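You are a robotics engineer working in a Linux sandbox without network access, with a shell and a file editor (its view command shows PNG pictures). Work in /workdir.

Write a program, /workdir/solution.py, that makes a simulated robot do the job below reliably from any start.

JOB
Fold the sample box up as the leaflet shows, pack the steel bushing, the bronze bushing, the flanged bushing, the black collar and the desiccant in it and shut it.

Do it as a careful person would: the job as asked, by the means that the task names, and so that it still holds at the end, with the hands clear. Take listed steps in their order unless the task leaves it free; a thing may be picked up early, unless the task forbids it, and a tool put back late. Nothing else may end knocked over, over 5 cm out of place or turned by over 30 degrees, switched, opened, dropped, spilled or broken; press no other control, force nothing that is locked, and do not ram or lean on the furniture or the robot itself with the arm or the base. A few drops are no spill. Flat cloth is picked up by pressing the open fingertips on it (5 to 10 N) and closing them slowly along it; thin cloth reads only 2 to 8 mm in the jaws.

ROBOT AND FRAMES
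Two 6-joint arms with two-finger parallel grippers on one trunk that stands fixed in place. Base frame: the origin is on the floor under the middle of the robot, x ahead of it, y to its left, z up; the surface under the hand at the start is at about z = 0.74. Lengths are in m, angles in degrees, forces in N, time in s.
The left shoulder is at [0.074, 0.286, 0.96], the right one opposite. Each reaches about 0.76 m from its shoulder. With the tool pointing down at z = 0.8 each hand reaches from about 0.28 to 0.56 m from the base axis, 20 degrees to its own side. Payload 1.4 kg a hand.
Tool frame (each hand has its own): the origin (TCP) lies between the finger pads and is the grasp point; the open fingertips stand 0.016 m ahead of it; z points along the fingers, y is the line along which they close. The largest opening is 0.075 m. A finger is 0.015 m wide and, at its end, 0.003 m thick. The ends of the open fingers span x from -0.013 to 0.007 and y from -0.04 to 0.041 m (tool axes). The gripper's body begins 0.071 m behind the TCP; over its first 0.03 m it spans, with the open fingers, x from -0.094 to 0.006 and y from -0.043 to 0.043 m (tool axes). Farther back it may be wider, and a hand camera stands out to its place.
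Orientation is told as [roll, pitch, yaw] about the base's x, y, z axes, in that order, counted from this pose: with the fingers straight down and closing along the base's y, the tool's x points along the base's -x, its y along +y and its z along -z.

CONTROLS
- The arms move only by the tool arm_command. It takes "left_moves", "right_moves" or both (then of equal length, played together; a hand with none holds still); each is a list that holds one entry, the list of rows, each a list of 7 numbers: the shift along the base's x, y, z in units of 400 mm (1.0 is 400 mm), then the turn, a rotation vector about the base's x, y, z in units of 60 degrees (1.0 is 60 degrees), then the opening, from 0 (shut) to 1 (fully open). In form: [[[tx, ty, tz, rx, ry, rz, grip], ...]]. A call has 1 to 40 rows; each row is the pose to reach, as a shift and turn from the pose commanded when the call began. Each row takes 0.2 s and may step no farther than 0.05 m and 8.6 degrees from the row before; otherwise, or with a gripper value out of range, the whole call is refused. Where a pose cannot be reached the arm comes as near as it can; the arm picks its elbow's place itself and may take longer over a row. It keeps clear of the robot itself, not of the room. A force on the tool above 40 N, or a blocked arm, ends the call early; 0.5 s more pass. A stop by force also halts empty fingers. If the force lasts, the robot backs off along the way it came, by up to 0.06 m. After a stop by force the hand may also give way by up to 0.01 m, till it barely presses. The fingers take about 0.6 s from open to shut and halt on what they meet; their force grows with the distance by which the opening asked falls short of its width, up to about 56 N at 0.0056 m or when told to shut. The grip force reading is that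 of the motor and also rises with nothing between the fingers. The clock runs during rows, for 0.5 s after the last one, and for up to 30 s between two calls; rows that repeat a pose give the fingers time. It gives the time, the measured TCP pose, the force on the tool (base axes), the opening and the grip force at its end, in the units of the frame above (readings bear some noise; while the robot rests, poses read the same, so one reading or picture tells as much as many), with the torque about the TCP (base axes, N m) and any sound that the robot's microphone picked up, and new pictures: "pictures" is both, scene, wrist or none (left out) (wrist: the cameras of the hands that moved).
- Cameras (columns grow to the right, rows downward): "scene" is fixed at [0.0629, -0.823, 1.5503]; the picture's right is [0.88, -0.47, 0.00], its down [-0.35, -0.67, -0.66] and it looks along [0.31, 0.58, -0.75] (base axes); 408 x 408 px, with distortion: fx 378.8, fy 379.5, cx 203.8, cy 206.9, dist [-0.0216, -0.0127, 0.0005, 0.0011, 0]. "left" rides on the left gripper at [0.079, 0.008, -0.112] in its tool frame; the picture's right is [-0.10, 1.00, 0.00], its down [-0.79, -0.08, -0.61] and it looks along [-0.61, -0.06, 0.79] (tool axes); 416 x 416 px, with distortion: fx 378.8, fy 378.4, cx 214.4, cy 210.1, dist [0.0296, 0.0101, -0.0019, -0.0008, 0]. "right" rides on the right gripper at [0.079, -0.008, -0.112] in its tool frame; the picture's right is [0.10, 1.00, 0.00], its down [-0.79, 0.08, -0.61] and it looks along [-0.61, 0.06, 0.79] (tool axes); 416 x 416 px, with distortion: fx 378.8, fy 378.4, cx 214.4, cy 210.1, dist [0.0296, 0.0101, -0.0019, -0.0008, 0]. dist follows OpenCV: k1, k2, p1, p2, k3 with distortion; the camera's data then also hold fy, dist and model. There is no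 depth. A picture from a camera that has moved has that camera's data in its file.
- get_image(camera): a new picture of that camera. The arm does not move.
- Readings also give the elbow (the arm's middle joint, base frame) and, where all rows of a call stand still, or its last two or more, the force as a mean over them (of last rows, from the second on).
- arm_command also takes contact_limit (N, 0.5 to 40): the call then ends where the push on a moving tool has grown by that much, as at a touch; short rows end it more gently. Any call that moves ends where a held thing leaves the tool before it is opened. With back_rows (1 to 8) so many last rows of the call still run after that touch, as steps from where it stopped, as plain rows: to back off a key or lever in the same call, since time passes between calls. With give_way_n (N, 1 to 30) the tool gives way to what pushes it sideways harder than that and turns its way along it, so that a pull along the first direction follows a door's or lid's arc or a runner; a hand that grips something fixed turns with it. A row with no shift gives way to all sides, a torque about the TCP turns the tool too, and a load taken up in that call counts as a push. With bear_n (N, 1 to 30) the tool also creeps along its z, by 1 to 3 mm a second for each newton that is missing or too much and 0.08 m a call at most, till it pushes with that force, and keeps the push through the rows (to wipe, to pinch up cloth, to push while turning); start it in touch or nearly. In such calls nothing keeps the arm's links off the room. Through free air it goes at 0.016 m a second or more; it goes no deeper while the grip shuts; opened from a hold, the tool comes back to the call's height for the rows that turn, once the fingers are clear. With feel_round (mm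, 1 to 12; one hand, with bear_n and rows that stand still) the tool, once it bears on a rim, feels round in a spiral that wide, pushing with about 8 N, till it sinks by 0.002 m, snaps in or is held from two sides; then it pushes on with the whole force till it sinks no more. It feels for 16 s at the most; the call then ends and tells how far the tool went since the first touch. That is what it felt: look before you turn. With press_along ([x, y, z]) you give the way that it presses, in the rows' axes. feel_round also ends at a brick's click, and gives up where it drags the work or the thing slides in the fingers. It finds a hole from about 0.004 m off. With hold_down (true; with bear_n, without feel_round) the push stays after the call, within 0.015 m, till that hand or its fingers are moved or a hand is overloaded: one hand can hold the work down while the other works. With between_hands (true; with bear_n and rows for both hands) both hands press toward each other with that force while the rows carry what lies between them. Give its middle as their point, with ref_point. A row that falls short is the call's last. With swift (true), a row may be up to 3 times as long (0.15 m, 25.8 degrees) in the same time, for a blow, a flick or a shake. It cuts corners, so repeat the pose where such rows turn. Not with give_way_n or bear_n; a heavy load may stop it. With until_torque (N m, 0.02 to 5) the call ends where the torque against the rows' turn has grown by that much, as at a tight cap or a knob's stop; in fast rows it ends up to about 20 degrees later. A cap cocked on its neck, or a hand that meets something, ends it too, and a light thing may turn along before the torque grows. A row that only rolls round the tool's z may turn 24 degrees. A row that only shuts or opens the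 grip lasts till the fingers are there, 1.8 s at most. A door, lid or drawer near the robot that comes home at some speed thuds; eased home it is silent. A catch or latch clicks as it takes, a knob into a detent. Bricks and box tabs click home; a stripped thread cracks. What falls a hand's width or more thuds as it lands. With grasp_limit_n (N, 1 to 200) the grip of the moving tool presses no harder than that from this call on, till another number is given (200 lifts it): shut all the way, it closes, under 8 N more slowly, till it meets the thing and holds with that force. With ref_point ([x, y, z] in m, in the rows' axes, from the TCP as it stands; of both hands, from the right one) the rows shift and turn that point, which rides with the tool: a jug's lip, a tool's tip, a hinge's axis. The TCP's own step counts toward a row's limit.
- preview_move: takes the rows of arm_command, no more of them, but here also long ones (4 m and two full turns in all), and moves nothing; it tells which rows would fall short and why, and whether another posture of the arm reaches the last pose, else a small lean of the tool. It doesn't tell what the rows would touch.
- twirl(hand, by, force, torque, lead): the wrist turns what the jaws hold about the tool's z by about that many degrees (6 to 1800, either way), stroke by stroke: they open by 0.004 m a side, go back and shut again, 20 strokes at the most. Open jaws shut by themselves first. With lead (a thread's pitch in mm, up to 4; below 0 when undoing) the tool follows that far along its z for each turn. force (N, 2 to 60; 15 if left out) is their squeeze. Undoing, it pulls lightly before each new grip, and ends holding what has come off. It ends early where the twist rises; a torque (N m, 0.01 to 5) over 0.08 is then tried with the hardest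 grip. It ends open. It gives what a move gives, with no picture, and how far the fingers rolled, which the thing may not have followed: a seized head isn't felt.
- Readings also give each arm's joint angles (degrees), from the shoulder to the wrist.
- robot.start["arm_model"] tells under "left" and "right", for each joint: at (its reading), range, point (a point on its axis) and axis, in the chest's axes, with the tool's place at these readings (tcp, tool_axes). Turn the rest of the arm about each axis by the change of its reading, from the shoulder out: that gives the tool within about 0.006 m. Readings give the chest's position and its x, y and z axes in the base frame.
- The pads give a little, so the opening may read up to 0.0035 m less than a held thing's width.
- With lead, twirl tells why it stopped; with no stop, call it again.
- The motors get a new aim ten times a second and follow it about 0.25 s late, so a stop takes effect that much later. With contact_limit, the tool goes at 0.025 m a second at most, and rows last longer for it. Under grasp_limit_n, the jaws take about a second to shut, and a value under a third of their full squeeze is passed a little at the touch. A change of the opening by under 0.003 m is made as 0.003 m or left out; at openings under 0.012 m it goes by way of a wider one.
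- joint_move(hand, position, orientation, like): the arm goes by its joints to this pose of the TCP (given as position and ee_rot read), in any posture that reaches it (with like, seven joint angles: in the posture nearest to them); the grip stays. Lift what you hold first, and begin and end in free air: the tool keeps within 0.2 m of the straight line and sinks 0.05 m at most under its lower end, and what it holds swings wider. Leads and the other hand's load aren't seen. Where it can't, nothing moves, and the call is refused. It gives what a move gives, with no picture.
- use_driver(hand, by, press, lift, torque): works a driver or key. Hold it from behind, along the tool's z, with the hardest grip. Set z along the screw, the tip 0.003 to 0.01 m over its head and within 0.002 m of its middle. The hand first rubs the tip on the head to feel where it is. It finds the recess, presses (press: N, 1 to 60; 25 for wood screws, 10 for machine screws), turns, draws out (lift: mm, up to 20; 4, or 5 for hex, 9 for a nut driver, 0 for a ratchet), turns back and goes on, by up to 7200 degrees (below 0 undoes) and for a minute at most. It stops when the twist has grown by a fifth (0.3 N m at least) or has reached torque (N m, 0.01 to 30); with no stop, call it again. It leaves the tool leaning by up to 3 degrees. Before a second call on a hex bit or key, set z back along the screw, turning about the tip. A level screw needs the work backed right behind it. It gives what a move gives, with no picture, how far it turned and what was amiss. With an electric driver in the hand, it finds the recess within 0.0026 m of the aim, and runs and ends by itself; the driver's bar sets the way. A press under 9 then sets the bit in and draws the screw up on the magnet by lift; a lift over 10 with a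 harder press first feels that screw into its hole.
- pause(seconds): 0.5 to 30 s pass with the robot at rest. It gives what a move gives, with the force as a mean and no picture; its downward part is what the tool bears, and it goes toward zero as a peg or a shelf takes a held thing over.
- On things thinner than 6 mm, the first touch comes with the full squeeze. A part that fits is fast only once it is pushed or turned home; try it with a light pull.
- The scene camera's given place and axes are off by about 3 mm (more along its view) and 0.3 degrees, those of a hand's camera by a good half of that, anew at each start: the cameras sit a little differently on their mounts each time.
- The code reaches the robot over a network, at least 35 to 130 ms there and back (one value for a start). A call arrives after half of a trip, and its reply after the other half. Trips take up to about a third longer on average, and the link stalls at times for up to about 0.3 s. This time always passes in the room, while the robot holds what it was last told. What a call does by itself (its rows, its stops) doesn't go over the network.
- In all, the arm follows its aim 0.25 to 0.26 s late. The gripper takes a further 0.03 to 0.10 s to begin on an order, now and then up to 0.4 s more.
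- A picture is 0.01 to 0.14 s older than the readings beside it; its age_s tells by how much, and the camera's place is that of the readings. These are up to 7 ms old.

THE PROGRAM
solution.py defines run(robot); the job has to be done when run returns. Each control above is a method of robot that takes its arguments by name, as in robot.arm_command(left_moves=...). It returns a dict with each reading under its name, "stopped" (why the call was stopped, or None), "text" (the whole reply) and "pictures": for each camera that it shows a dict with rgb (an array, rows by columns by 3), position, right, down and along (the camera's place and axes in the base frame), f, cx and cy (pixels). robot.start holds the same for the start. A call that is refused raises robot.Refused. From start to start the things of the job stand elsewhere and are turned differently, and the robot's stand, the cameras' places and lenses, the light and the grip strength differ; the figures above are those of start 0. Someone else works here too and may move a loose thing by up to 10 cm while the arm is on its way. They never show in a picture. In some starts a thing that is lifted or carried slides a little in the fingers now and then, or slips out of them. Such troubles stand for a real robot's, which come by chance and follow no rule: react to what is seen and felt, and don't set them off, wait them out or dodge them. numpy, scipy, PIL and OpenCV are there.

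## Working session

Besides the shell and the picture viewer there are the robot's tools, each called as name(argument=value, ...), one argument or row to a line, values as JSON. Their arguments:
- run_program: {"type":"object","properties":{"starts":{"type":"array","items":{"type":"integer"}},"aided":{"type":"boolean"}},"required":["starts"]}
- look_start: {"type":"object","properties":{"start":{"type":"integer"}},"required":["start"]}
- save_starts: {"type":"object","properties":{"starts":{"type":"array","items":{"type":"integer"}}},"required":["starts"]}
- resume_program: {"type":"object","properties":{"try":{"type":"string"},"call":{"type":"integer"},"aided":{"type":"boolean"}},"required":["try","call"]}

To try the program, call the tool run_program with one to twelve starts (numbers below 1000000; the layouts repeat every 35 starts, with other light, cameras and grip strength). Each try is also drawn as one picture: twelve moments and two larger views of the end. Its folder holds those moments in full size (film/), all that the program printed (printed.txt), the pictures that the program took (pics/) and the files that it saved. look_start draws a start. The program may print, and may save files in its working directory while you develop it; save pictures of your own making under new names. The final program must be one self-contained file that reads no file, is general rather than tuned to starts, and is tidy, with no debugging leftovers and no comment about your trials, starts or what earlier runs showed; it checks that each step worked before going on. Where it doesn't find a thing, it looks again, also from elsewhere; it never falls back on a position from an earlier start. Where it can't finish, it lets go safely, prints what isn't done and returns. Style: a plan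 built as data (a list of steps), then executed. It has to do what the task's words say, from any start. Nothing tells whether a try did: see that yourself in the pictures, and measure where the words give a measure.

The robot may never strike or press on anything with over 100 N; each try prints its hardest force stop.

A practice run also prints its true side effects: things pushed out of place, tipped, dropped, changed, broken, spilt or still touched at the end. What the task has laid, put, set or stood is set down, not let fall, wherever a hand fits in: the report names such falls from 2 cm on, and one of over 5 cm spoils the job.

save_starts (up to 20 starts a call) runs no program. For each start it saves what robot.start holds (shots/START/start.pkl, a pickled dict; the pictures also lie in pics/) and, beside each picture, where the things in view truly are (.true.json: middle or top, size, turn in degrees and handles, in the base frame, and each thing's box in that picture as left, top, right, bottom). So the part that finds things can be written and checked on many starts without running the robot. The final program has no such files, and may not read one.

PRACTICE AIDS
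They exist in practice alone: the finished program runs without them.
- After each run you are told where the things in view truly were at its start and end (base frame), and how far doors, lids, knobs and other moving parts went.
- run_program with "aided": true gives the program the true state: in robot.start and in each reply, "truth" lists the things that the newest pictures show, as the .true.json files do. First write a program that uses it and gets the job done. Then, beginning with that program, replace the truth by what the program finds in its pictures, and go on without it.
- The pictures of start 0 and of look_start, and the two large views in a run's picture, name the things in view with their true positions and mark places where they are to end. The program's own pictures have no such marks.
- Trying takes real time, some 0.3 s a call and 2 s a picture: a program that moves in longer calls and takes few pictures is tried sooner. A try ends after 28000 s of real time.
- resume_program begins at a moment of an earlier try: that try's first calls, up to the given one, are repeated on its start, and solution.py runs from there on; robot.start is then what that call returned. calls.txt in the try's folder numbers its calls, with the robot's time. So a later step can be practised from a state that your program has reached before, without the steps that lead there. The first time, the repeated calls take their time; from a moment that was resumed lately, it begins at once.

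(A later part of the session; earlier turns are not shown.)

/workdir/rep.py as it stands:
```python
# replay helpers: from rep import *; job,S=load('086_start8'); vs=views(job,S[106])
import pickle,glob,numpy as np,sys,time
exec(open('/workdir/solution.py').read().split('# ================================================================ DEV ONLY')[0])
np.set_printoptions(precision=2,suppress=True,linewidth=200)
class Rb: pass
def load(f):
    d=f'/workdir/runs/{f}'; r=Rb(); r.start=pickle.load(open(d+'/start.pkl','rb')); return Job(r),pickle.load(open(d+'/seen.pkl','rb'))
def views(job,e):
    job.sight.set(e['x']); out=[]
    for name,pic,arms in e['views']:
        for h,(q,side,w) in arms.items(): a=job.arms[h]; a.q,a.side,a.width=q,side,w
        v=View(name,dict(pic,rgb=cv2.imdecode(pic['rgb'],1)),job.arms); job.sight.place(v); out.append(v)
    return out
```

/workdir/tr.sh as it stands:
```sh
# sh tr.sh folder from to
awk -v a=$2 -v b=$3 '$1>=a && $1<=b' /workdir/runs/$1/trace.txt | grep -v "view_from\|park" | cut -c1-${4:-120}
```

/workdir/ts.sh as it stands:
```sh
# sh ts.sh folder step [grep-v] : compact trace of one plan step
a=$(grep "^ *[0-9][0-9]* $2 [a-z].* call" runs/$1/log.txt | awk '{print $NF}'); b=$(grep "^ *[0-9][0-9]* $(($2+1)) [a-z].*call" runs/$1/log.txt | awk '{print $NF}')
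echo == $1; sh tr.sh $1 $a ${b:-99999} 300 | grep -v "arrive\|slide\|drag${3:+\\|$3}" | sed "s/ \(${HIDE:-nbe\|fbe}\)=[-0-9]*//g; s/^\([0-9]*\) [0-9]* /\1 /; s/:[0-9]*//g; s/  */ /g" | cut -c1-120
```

```bash
cd /workdir; for f in 097_start19 097_start5 097_start10; do HIDE='ns\|fs\|nbe\|fbe\|nfe\|ffe' sh ts.sh $f 14 "hold_base\|travel\|pinch/jaws \[[-0-9 ]*\] w2\|let_go\|w7[0-9]\|w4[0-9]\| r " | grep -v "w3[5-9]" | cut -c1-100 | sed 's/lock_front.//' | head -17; grep -h "click" runs/$f/log.txt; done
```

```text
== 097_start19
511 l roll_in [-62 58 46] w31.8 g2 [0 0 6] |411 -231 0.7 0| fr=90 top=98 in=40
512 l roll_in [-61 64 45] w20.7 g10 [ 3 -9 5] |411 -231 0.7 0| fr=90 top=98 in=59
513 l roll_in [-61 66 45] w18.6 g31 [ 1 -4 4] |411 -231 0.7 0| fr=89 top=94 in=65
562 l roll_in [-63 60 40] w30.6 g1 [0 0 4] |409 -233 0.2 0| fr=88 top=96 in=53
563 l roll_in [-61 64 40] w21.9 g14 [ 3 -8 4] |409 -233 0.3 0| fr=89 top=96 in=62
564 l roll_in [-61 66 40] w17.7 g33 [ 2 -6 3] |409 -233 0.3 0| fr=89 top=82 in=83
612 l roll_in [-64 58 56] w34.8 g0 [-4 10 1] |407 -235 0.4 0| fr=87 top=79 in=51
613 l roll_in [-65 61 41] w32.1 g1 [-2 3 3] |407 -235 0.4 0| fr=88 top=90 in=60
614 l roll_in [-63 65 37] w21.6 g10 [ 3 -9 3] |407 -235 0.4 0| fr=89 top=91 in=71
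615 l roll_in [-63 70 37] w8.7 g37 [ 1 -2 1] |407 -235 0.4 0| fr=90 top=71 in=109
616 l roll_in [-65 71 28] w15.6 g0 [-2 4 2] |407 -235 0.4 0| fr=90 top=70 in=108
617 l pinch/jaws [-65 70 28] w9.0 g23 [-3 5 3] |407 -235 -0.0 0| fr=90 top=71 in=109
618 l pinch/jaws [-65 70 28] w8.7 g23 [-1 2 3] |407 -235 -0.0 0| fr=90 top=71 in=109
626 l seat_tabs [-65 71 28] w12.9 g0 [-2 5 2] |407 -235 -0.0 0| fr=90 top=94 in=86
632 l seat_tabs [-64 72 28] w15.9 g0 [-2 5 1] |407 -235 -0.0 0| fr=90 top=95 in=85
635 l seat_tabs [-64 72 30] w30.0 g0 [-4 8 0] |407 -235 -0.0 0| fr=89 top=95 in=85
1691   heard click, click
== 097_start5
576 l roll_in [-65 58 51] w32.5 g0 [ 0 0 10] |412 -227 0.0 0| fr=90 top=99 in=29
577 l roll_in [-63 66 48] w18.5 g10 [ 3 -8 6] |412 -227 0.0 0| fr=90 top=98 in=58
578 l roll_in [-62 67 48] w17.5 g34 [ 2 -6 6] |412 -227 -0.1 0| fr=90 top=97 in=60
626 l roll_in [-66 62 52] w32.9 g2 [-2 7 1] |409 -230 -0.6 0| fr=88 top=93 in=41
627 l roll_in [-66 63 36] w30.4 g2 [0 1 5] |409 -230 -0.6 0| fr=88 top=97 in=53
628 l roll_in [-64 68 35] w23.4 g13 [ 3 -8 2] |409 -230 -0.6 0| fr=89 top=96 in=62
629 l roll_in [-64 71 35] w12.6 g26 [ 2 -4 1] |409 -230 -0.6 0| fr=90 top=70 in=104
630 l roll_in [-65 73 26] w16.4 g0 [ 1 -1 3] |409 -230 -0.6 0| fr=90 top=70 in=108
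631 l pinch/jaws [-65 72 26] w9.1 g18 [ 0 -1 5] |409 -230 -0.6 0| fr=90 top=70 in=110
632 l pinch/jaws [-65 72 26] w8.8 g18 [ 0 -2 3] |409 -230 -0.6 0| fr=90 top=70 in=110
645 l seat_tabs [-65 74 26] w15.0 g0 [0 1 2] |409 -231 -0.5 0| fr=90 top=94 in=86
648 l seat_tabs [-64 76 27] w29.7 g0 [-3 7 2] |410 -234 -0.5 0| fr=89 top=94 in=85
649 l seat_tabs [-93 65 98] w29.7 g0 [1 0 0] |409 -233 -0.3 0| fr=89 top=94 in=85
1737   heard click, click
== 097_start10
498 l roll_in [-59 66 43] w32.5 g1 [ 1 -4 6] |405 -234 -0.5 0| fr=90 top=98 in=38
499 l roll_in [-57 74 40] w20.1 g11 [ 3 -7 4] |405 -233 -0.5 0| fr=90 top=97 in=59
500 l roll_in [-57 74 40] w18.6 g30 [ 2 -5 4] |405 -233 -0.5 0| fr=90 top=92 in=67
549 l roll_in [-60 67 35] w32.9 g0 [-1 -1 3] |401 -236 -1.0 0| fr=88 top=89 in=58
550 l roll_in [-60 72 30] w22.6 g10 [ 4 -10 3] |401 -236 -1.0 0| fr=89 top=93 in=67
551 l roll_in [-60 78 31] w8.7 g32 [ 1 -3 2] |401 -236 -1.0 0| fr=90 top=70 in=110
552 l roll_in [-61 79 22] w15.8 g0 [-2 3 2] |401 -236 -1.0 0| fr=90 top=70 in=109
553 l pinch/jaws [-61 78 22] w9.0 g21 [-4 8 2] |401 -235 -1.0 0| fr=90 top=71 in=109
554 l pinch/jaws [-61 78 22] w9.0 g21 [-6 8 2] |401 -235 -1.0 0| fr=90 top=71 in=109
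562 l seat_tabs [-59 78 22] w13.0 g0 [-2 5 -1] |401 -235 -1.2 0| fr=90 top=92 in=87
568 l seat_tabs [-58 80 23] w15.8 g0 [-4 7 0] |401 -235 -1.2 0| fr=90 top=94 in=85
571 l seat_tabs [-58 79 23] w29.8 g0 [-2 2 0] |401 -235 -1.1 0| fr=89 top=94 in=85
572 l seat_tabs [-87 71 93] w29.8 g0 [ 2 -5 0] |401 -235 -1.1 0| fr=89 top=94 in=85
1474   heard click, click
```

```bash
cd /workdir; for f in 097_start5 097_start10 097_start9 097_start11 097_start19; do echo == $f; sed -n '/ 15 fold/,/ 19 press/p' runs/$f/log.txt | grep -o "nw=[-0-9]*~[0-9]*/[-0-9?]*\|fw=[-0-9]*~[0-9]*/[-0-9?]*\|fl=[-0-9]*~[0-9]*/[-0-9?]*\|bk=[-0-9]*~[0-9]*/[-0-9?]*\|lid=[-0-9]*~[0-9]*/[-0-9?]*\|cut\|TROUBLE.*" | tr '\n' ' '; echo; grep -h "close_lid" runs/$f/trace.txt | head -1 | grep -o " \(fl\|nw\|fw\|bk\|lid\|top\)=[0-9]*" | tr -d '\n'; echo; done; HIDE='ns\|fs\|nfe\|ffe\|nbe\|fbe\|fr\|top\|in' sh ts.sh 097_start10 26 | head -24 | cut -c1-110
```

```text
== 097_start5
nw=14~1/16 nw=46~1/49 nw=68~2/68? nw=84~2/82 fl=14~1/14 fl=41~3/49? fl=65~1/64? fl=70~1/69? fl=86~1/85 fw=8~1/6? fw=7~1/6 fw=18~2/16? fw=49~2/49 fw=67~2/68? fw=86~1/86 bk=32~1/33 lid=12~2/11 
 top=94 bk=30 lid=11 fl=85 nw=82 fw=86
== 097_start10
nw=16~1/18 cut nw=46~1/48 nw=68~1/68 nw=85~2/84? fl=16~2/17 fl=41~3/49? fl=66~1/66? fl=70~1/69 fl=85~1/85? fw=6~1/5 fw=18~1/17? fw=48~2/50 fw=67~2/67? fw=87~1/87? bk=33~1/33 lid=9~2/9 
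 top=92 bk=32 lid=9 fl=85 nw=84 fw=89
== 097_start9
nw=13~2/15? nw=48~1/49? nw=84~2/82? nw=87~2/86? nw=86~2/84? fl=16~1/16 fl=45~3/49? fl=67~1/66? fl=85~1/84 fw=7~1/6 fw=7~1/6? fw=9~1/8? fw=23~2/22 fw=85~1/85? bk=36~1/38 lid=6~2/2 
 top=89 bk=37 lid=2 fl=84 nw=84 fw=85
== 097_start11
cut nw=15~2/16 nw=48~1/50 nw=83~1/81 nw=86~2/84 fl=14~1/14 fl=54~14/49? cut fl=68~2/68? fl=85~1/84? fw=8~1/6? fw=6~1/6 fw=7~1/6 fw=7~1/7? fw=8~1/7 fw=27~2/26 fw=68~2/69? fw=87~1/87? bk=39~1/40 lid=1~2/-0 
 top=89 bk=39 fl=84 nw=83 fw=89
== 097_start19
nw=15~2/16 cut nw=47~1/49 nw=85~1/83 nw=87~2/86 fl=15~1/16 fl=46~3/49? fl=67~1/66? fl=85~1/85? fw=7~1/6 fw=7~1/6 fw=9~1/7? fw=6~1/6? fw=18~2/17 fw=48~2/49 fw=67~2/67? fw=87~1/88? bk=37~1/38 lid=3~2/3 
 top=95 bk=37 lid=3 fl=84 nw=85 fw=88
== 097_start10
1086 r close_lid/travel [ -18 -273 129] w0.0 g17 [ 0 -1 1] |381 -225 -0.9 0| bk=32 lid=9 fl=85 nw=84 fw=89
1087 r close_lid [ -16 -230 108] w0.0 g18 [0 0 1] |381 -225 -0.9 0| bk=32 lid=9 fl=85 nw=84 fw=89
1088 l close_lid/travel [-33 84 92] w31.6 g0 [0 1 2] |381 -225 -1.0 0| bk=33 lid=9 fl=85 nw=84 fw=89
1089 l close_lid/travel [-32 84 92] w31.6 g0 [-4 3 0] |381 -225 -1.0 0| bk=33 lid=9 fl=85 nw=84 fw=89
1090 l close_lid [-34 85 54] w31.6 g0 [2 0 1] |381 -225 -1.0 0| bk=33 lid=9 fl=85 nw=84 fw=89
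1091 l close_lid [-30 85 56] w31.6 g0 [ 2 -3 -2] |381 -225 -1.0 0| bk=33 lid=9 fl=85 nw=84 fw=89
1092 l close_lid [-32 84 55] w12.7 g7 [0 1 5] |381 -225 -1.0 0| bk=33 lid=9 fl=85 nw=84 fw=89
1093 l close_lid [-32 84 55] w12.7 g6 [-5 6 4] |381 -225 -1.0 0| bk=33 lid=9 fl=85 nw=84 fw=89
1094 l pinch/jaws [-32 84 54] w12.7 g7 [-5 6 4] |381 -225 -1.0 0| bk=33 lid=9 fl=85 nw=84 fw=89
1095 r close_lid [-18 -29 157] w0.0 g17 [ 4 -4 0] |381 -225 -1.0 0| bk=90 lid=33 fl=85 nw=84 fw=89
1096 r close_lid/push_lid [-18 -16 144] w0.0 g18 [ 2 -1 3] |381 -225 -1.0 0| bk=90 lid=43 fl=85 nw=84 fw=89
1097 r close_lid/push_lid [-18 -6 132] w0.0 g18 [ 1 -2 4] |381 -225 -1.0 0| bk=90 lid=51 fl=85 nw=84 fw=89
1098 r close_lid/push_lid [-18 4 116] w0.0 g18 [ 0 -2 3] |381 -225 -1.0 0| bk=90 lid=61 fl=85 nw=84 fw=89
1099 l close_lid [-33 81 59] w10.5 g3 [-3 6 2] |381 -225 -1.0 0| bk=90 lid=62 fl=92 nw=84 fw=89
1100 r close_lid/push_lid [-19 9 106] w0.0 g17 [ 1 -1 3] |381 -225 -1.0 0| bk=90 lid=67 fl=95 nw=84 fw=89
1101 r close_lid/push_lid [-19 13 93] w0.0 g18 [ 0 -1 5] |381 -225 -1.0 0| bk=90 lid=74 fl=101 nw=84 fw=89
1102 r close_lid/push_lid [-18 14 78] w0.0 g18 [ 0 -1 4] |381 -225 -1.0 0| bk=90 lid=84 fl=101 nw=84 fw=89
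1103 l close_lid/jaws [-33 85 56] w20.5 g0 [-2 5 0] |381 -225 -1.0 0| bk=89 lid=86 fl=101 nw=84 fw=89
1104 l close_lid [-29 141 103] w20.5 g0 [ 4 -4 -1] |381 -225 -1.2 0| bk=89 lid=86 fl=92 nw=84 fw=89
1105 r close_lid [-19 17 62] w0.0 g17 [-3 -1 8] |381 -224 -1.0 0| bk=90 lid=92 fl=90 nw=84 fw=89
1107 r close_lid [-18 -2 140] w0.0 g17 [ 0 2 -2] |381 -224 -1.0 0| bk=82 lid=63 fl=90 nw=84 fw=89
1108 r close_lid [-13 -5 230] w0.0 g18 [ 0 1 -1] |381 -224 -1.0 0| bk=82 lid=62 fl=90 nw=84 fw=89
1130 r close_lid/travel [ -21 -100 230] w26.0 g0 [-5 2 -2] |381 -224 -1.0 0| bk=51 lid=55 fl=90 nw=84 fw=89
```

```bash
cd /workdir; for f in 097_start11 097_start19 097_start9; do sed -n '/ 26 shut/,$p' runs/$f/log.txt | cut -c1-170 | head -9; done; cat t38.py; sed -n '/ 22 pack/,/ 23 pack/p' runs/097_start9/log.txt | cut -c1-150 | head -24
```

```text
2899 26 shut the lid call 1078 
2910   see#127 r2 mis0.08  d-3,-1,0.3
2929   cut ['f', 'close_lid', 'persist'] stopped in row 7 (left hand): the held thing left the tool; the commanded pose is now the measured one
2994   see#128 r3 mis0.20 REJECT d-3,-2,0.1 at 387,-232,-3 bk=90~4/87 lid=0~7/91 fl=85~1/88
3027   see#129 r4 mis0.38 REJECT d-1,-3,-0.3 at 387,-232,-3 bk=91~4/87 lid=2~7/91 fl=85~1/88
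3027   TROUBLE the box does not look as it should
3046   see#130 r3 mis0.35 REJECT d-1,-3,-0.3 at 387,-232,-3 bk=91~4/87 lid=2~7/91
3076   see#131 r4 mis0.31 REJECT d-1,-3,-0.4 at 387,-232,-3 bk=92~3/87 lid=2~6/91 fl=85~1/88
3096   see#132 r3 mis0.17 REJECT d-1,-3,-0.4 at 387,-232,-3 bk=92~3/87 lid=2~6/91
3066 26 shut the lid call 1170 
3074   see#137 r2 mis0.07  d-3,-1,0.2
3146   see#138 r3 mis0.02  d-2,-1,-0.3 at 386,-232,-2 top=88~2/95 bk=88~1/87 lid=91~1/91 nbe=85~1/89
3148 27 take the hands clear call 1207 
3152 28 end call 1209
4372 26 shut the lid call 1673 
4381   see#287 r2 mis0.09  d-4,0,0.0
4454   see#288 r3 mis0.02  d-3,-1,-0.1 at 380,-231,0 bk=90~1/90 lid=87~1/93 nbe=85~1/90
4456 27 take the hands clear call 1710 
4461 28 end call 1712
# draw the fit: python3 t38.py run k...
from rep import *
job,S=load(sys.argv[1]); ims=[]
for k in sys.argv[2:]:
    e=S[int(k)]; vs=views(job,e); job.sight.cov=e['cov'].copy(); m=job.sight.update(vs,e['doubts']); b=job.box
    print(k,'mis %.3f'%m,((b.origin-e['true'][0])[:2]*1000).round(1),{n:(round(b.angle[n]),round(e['true'][2][n])) for n in e['doubts']})
    for v in vs:
        im=cv2.resize(v.rgb[...,::-1].astype(np.uint8),None,fx=2,fy=2); fr=b.frames()
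        for name,(R,t) in fr.items():
            uv=v.project(SLABS[name]@R.T+t)*2+.5
            for h in (0,1): cv2.polylines(im,[np.round(uv[h::2]).astype(np.int32)],True,(255,0,0),1)
        names,pts,nr,sh=v.edges(fr,3)
        for n,p in zip(names,v.project(pts)*2+.5): cv2.circle(im,tuple(p.astype(int)),2,[(0,0,255),(0,255,0),(0,255,255)][0 if n==0 else 1 if 'side' in list(PANELS)[n] else 2],-1)
        ims.append(im[:832,:832] if im.shape[0]>=832 else cv2.resize(im,(832,832)))
while len(ims)%2: ims.append(0*ims[0])
cv2.imwrite('v/a.png',cv2.resize(np.vstack([np.hstack(ims[i:i+2]) for i in range(0,len(ims),2)]),None,fx=.75,fy=.75,interpolation=cv2.INTER_AREA))
2581 22 pack the flanged bushing call 928 
2589   part#109 r flang -2,5 moved 3
2611   parts#110 r3 steel:-3,0 bronz:-1,0 flang:- black:- desic:-
2622   parts#111 l1 flang:-3,0 black:-5,1 desic:-6,1
2626   parts#112 l2 flang:-3,0 black:-5,1 desic:-6,1
2631   parts#113 l3 flang:-3,0 black:-5,1 desic:-6,1
2636   parts#114 l4 flang:-3,0 black:-5,1 desic:-6,1
2640   parts#115 l5 flang:-3,0 black:-5,1 desic:-6,1
2652   part#116 r flang -3,5 moved 6
2674   parts#117 r3 steel:-2,0 bronz:-2,0 flang:- black:- desic:-
2685   parts#118 l1 flang:-3,-1 black:-4,0 desic:-6,1
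2689   parts#119 l2 flang:-3,-1 black:-4,0 desic:-6,1
2693   parts#120 l3 flang:-3,-1 black:-4,0 desic:-6,1
2698   parts#121 l4 flang:-3,-1 black:-4,0 desic:-6,1
2702   parts#122 l5 flang:-3,-1 black:-4,0 desic:-6,1
2713   part#123 r flang -4,6 moved 8
2717   part#124 r flang -6,5 moved 3
2742   parts#125 r3 steel:-2,-1 bronz:-3,0 flang:- black:- desic:-
2756   parts#126 l1 flang:- black:0,4 desic:-1,2
2762   parts#127 l2 flang:- black:0,4 desic:-1,2
2766   parts#128 l3 flang:-3,0 black:-7,1 desic:-8,1
2772   parts#129 l4 flang:-3,0 black:-7,1 desic:0,-2
2778   parts#130 l5 flang:-3,0 black:-7,1 desic:0,-2
2787   part#131 r flang -4,6 moved 6
```

```bash
cd /workdir && wc -l p*.py dev.py && cat mk.sh && cat p6_shut.py
```

```text
    53 p0_head.py
   274 p1_arm.py
    80 p2_box.py
   401 p3_see.py
   199 p4_job.py
   311 p5_fold.py
   216 p6_shut.py
   185 p7_pack.py
    84 pre.py
    95 dev.py
  1898 total
# sh mk.sh            -> final program;  sh mk.sh dev LAST TRIES [folder step] -> with logging
cat p0_head.py p1_arm.py p2_box.py p3_see.py p4_job.py p5_fold.py p6_shut.py p7_pack.py > solution.py
if [ "$1" = dev ]; then cat dev.py >> solution.py; echo "LAST,TRIES=${2:-99},${3:-3}" >> solution.py
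 if [ -n "$4" ]; then d=$(ls -d /workdir/runs/$4); echo "RESUME=('$d',$5)" >> solution.py; echo $d; grep -h "^ *[0-9][0-9]* $5 [a-z].*call" $d/log.txt; else echo "RESUME=None" >> solution.py; fi; fi


# ---------------------------------------------------------------- the front wall and its lock

class Straddle:
    """Poses of the left hand across the front wall, by its outer fingertip's y and z (mm); a roll below zero leans it outward."""

    def __init__(self, job, x):
        self.box, self.x = job.box, x
        self.pitch = job.left.choose((25, 30, 35, 40), self.extremes)[0]

    def extremes(self, pitch):
        self.pitch = pitch
        return [self((83, 24), 0, 9), self((84, 36), 0, 36), self((120, 70), 0, 30)]

    def __call__(self, outer, roll, width, force=(0, 0), **more):
        middle = np.array(outer) - width / 2 * np.array([cos(roll), sin(roll)])
        pitch = np.interp(roll, [-50, 0], [12, self.pitch])
        R = self.box.R @ turn(X, roll) @ turn(Y, -pitch) @ DOWN
        w = dict(p=self.box.at(self.x, *middle), R=R, grip=width, ramp=True, push=self.box.R @ [0, *force], at=0)
        return drawn_back(w, 5.5 * sin(pitch), **more)


def hold_base(job):
    """The right hand bears on the base, leaning away from the front wall."""
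    hand, box = job.right, job.box
    on = lambda: dict(p=box.at(-18, -55, CARD + 2), R=box.R @ turn(X, 30) @ DOWN, grip=0)
    job.arrive(hand, lambda: drawn_back(on(), 70))
    hand.move(above(on(), 8), settle=1)
    hand.bear(on(), 18)


def roll_in(job, span):
    """The outer finger pushes the front wall upright; the inner one then folds the inner wall down over the ears."""
    hand, box, start = job.left, job.box, job.box.angle['front']

    def under(front, force=0, off=0):
        p, R = box.on('front', 0, 81.6 + np.interp(front, [30, 88], [38, 36]), -off, front=front)
        return span(box.local(p)[1:], -55, 72, force * (R[:, 2] @ box.R)[1:])

    hand.travel(drawn_back(under(start, 0, 6), 50), height=100, settle=1)
    hand.move(under(start, 0, 6), settle=1)
    job.expect(5, 2, {'front': (52, 35, 60), 'top': (20, 0, 45), 'inner': (78, 68, 88)})
    hand.persist(*[under(a, 4.5 * (a - start) / (89 - start)) for a in np.linspace(start, 88, 9)])
    for outer, roll, width, force, squeeze in (
            ((84.5, 37), -55, 42, (-4, 0), 15), ((84.5, 36), -25, 38, (-2, -1.2), 15), ((84, 36), 0, 36, (-0.5, -2.5), 15),
            ((83.5, 26), 0, 32, (0, -6), 15), ((83, 24), 0, 0, (0, -6), 15), ((83, 24), 0, 0, (0, -6), 40)):
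        hand.persist(span(outer, roll, max(width, 9), force, rows=8, grip=width), dict(rows=5), grasp_limit_n=squeeze)
    if not 6 < hand.arm.width < 14:
        raise Trouble('the inner wall does not fold down')
    hand.persist(dict(push=NONE, rows=2), dict(grip=16, rows=3), span((86, 8), 0, 16, (0, -2), rows=6), dict(push=NONE, rows=2))
    hand.pinch(20, 6, 14, 'front wall')


def on_wall_top(box, x, z):
    return dict(p=box.at(x, 75, z), R=box.R @ turn(X, 10) @ turn(Z, 90) @ DOWN, grip=0)


def seat_tabs(job):
    """The right hand presses on the wall's top while the left jaws work the tabs into their slots."""
    left, right, box = job.left, job.right, job.box
    right.persist(dict(push=NONE, rows=2))
    right.travel(on_wall_top(box, 76, 70), height=85, settle=1)
    right.move(on_wall_top(box, 76, 55), settle=1)
    job.heard = ''
    right.bear(on_wall_top(box, 76, 51), 18)
    for press, squeeze in ((18, 10), (22, 6), (25, 20), (28, 8), (28, 30), (28, 12)):
        right.persist(dict(push=-press * Z, rows=3))
        for width in (13, 0):
            if 'click' not in job.heard:
                left.persist(dict(grip=width, rows=9), grasp_limit_n=squeeze)
    left.persist(dict(grip=15, rows=3))
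    right.wait(5)
    right.persist(dict(push=NONE, rows=3), on_wall_top(box, 76, 80), dict(p=box.at(40, -80, 110)))
    locked = 'click' in job.heard
    left.persist(dict(grip=30, rows=4), *([] if locked else [Straddle(job, -55)((108, 36), -30, OPEN, rows=8)]))
    left.persist(drawn_back(left.here(), 70))
    return locked


def lock_front(job):
    job.alone(job.right)
    place_box(job, 'front', WALLED_Y)
    for side in ('far', 'near'):
        slide(job, None, f'{side} side')
    job.look(job.right)
    hold_base(job)
    roll_in(job, Straddle(job, -55))
    if seat_tabs(job):
        job.expect(4, 2, {'front': (89, 87, 91), 'top': (87, 80, 90), 'inner': (92, 90, 100)})
        job.expect(0, 0, {f'{side} {name}': (89, 86, 91) for side in ('near', 'far') for name in ('side', 'front ear')})
    job.look(job.alone(job.right), 3)
    if job.box.angle['front'] < 80:
        raise Trouble('the inner wall does not lock')


# ---------------------------------------------------------------- the lid

def pin_base(job):
    """The left hand bears on the base, reaching in over the front wall with its body turned away from the right hand."""
    hand, p = job.left, job.box.at(-35, 8, CARD + 2)
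    on = lambda tilt: above(dict(p=p, R=facing(hand.arm.bearing(p), tilt) @ turn(Z, 45), grip=0), 4 * sin(tilt))
    tilt = hand.choose((31, 35, 39), lambda tilt: [above(on(tilt), 70), on(tilt)])[0]
    hand.travel(above(on(tilt), 8), height=75, settle=1)
    hand.bear(on(tilt), 18)


def look_at_lid(job):
    """The scene camera tells roughly how the lid stands, before a hand goes near to measure it."""
    job.park(job.alone(job.right))
    view, stands = job.view('scene'), [dict(back=back, lid=lid) for back in range(0, 91, 10) for lid in range(0, 91, 10)]
    job.sight.place(view)
    job.sight.weigh([view])
    stand = min(stands, key=lambda angles: job.sight.misfit([view], **angles))
    job.expect(3, 1.5, {name: (angle, angle - 15, min(angle + 15, 93)) for name, angle in stand.items()})
    job.look(job.right, 3)


def raise_back(job):
    """Creases the back wall by the far wing, while the box is empty and can be held down from inside."""
    hand, left, box = job.right, job.left, job.box

    def held(back, stance, force=0):
        p = box.on('far wing', 104, -171, back=back, lid=0, far_wing=88)[0]
        R = box.R @ turn(X, stance[0] - back) @ turn(Y, -stance[1]) @ turn(Z, 90) @ DOWN
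        return dict(p=p, R=R, push=force * box.frames(back=back, lid=0)['lid'][0][:, 2], at=0)

    for _ in range(3):
        if box.angle['back'] + box.angle['lid'] > 30:
            return
        place_box(job, 'far', WALLED_Y)
        start = max(0, box.angle['back'])
        arc = lambda stance: [held(a, stance, min(2, a / 8)) for a in np.arange(start, 89, 4)]
        stances = [(roll, pitch) for roll in (35, 28, 20, 12) for pitch in (0, 10, 20)]
        stance, n = hand.choose(stances, lambda stance: [drawn_back(held(start, stance), 50)] + arc(stance))
        job.arrive(hand, lambda: drawn_back(held(start, stance), 45, grip=30))
        pin_base(job)
        hand.move(held(start, stance), settle=1)
        job.expect(3, 1.5, {'back': (38, 0, 55), 'lid': (2, -5, 20), 'top': (85, 78, 90), 'inner': (95, 90, 102)})
        hand.pinch(50, 1, 7, 'far wing')
        way = arc(stance)[:max(1, n - 1)]
        hand.persist(*way)
        hand.wait(10)
        hand.persist(*way[:12:-1], held(46, stance))
        hand.jaws(30)
        hand.move(drawn_back(held(46, stance), 45))
        home = unit((left.arm.points[0] - left.here()['p']) * [1, 1, 0])
        left.persist(dict(push=NONE, rows=2), dict(p=left.here()['p'] + 0.06 * Z + 0.03 * home),
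                     dict(p=left.here()['p'] + 0.07 * Z + 0.17 * home))
        job.look(job.alone(hand))
    raise Trouble('the back wall does not stay up')


def press_home(job):
    """Presses the front wall's top level again, since raising the back wall lifts it a little."""
    hand, box = job.alone(job.right), job.box
    job.arrive(hand, lambda: on_wall_top(box, 0, 75))
    hand.move(on_wall_top(box, 0, 56), settle=1)
    hand.bear(on_wall_top(box, 0, 51), 22)
    hand.wait(2)
    hand.persist(dict(push=NONE, rows=3), on_wall_top(box, 0, 90))
    job.expect(2, 1, {'front': (89, 45, 91), 'top': (88, 84, 90), 'inner': (91, 90, 96)})
    job.look(hand)
    if box.angle['front'] < 80:
        raise Trouble('the front wall has come open')


def on_lid(box, back, lid, s, off, roll, force=0, **more):
    """The right hand's shut tip at the lid's outside, s mm from its hinge."""
    p, R = box.on('lid', -20, -128.8 - s, -off, back=back, lid=lid)
    return dict(p=p, R=box.R @ turn(X, roll) @ DOWN, push=force * R[:, 2], at=0, grip=0, **more)


def push_lid(job, stages):
    """Pushes the lid on through (back wall's angle, lid's angle, the hand's roll, force); gives whether it follows."""
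    hand, box = job.right, job.box
    for back, lid, roll, force in stages:
        w = on_lid(box, back, lid, 105, 2, roll, force, rows=5, rough=True)
        hand.persist(w)
        if (w['p'] - hand.arm.pose()[0]) @ unit(w['push']) > 14 * MM:
            return False
    return True


def close_lid(job):
    """The right hand pushes the lid over. The left holds the front wall, and its inner finger guides the flap in."""
    left, right, box = job.left, job.right, job.box
    job.look(job.alone(right))
    back, lid, span = box.angle['back'], box.angle['lid'], Straddle(job, -30)
    horn = lambda roll, width=12: span((73 + width * cos(roll), 43 + width * sin(roll)), roll, width, ramp=False)
    right.travel(on_lid(box, back, lid, 175, 35, 10), height=120)
    right.move(on_lid(box, back, lid, 150, 35, 22, rough=True), on_lid(box, back, lid, 120, 22, 30, rough=True))
    left.travel(above(span((92, 35), -32, 32), 35), height=85, settle=1)
    left.move(span((92, 35), -32, 32), settle=1)
    left.persist(dict(horn(-32), rows=4), settle=1)
    left.pinch(6, 7, 22, 'front wall')
    job.expect(6, 3, {'back': (47, 30, 91), 'lid': (25, 0, 92)})
    right.persist(*[on_lid(box, max(b, back), max(a, lid), 110, 2, 34, force, rows=4, rough=True) for b, a, force in
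                    ((50, 4, 0.5), (65, 8, 1), (80, 10, 1.5), (88, 20, 2), (89, 35, 2)) if b + a > back + lid + 5])
    seated = push_lid(job, [(89, 44, 32, 2), (89, 53, 30, 2), (89, 62, 28, 2)])
    if seated:
        left.persist(dict(horn(-17), grip=0, rows=6))
        seated = push_lid(job, [(89, angle, 25, 2.5) for angle in (68, 76, 84)])
    if not seated:
        right.persist(on_lid(box, 85, 25, 110, 10, 34, rows=10, rough=True), on_lid(box, 45, 15, 120, 25, 30, rows=8, rough=True))
    left.jaws(20)
    left.persist(drawn_back(left.here(), 45), span((135, 90), -35, 20))
    if seated:
        right.persist(on_lid(box, 90, 90, 105, 2, 15, 3, rows=4), on_lid(box, 90, 90, 105, 2, 15, 7, rows=4))
        right.wait(8)
        right.persist(dict(push=NONE, rows=3), on_lid(box, 85, 80, 105, 50, 15, rows=8))
    right.move(dict(p=box.at(-20, box.local(right.here()['p'])[1], 215), rough=True))
    box.angle.update(back=50, lid=45)
    look_at_lid(job)
    if box.angle['lid'] + box.angle['back'] < 172:
        raise Trouble('the lid does not stay shut')
```

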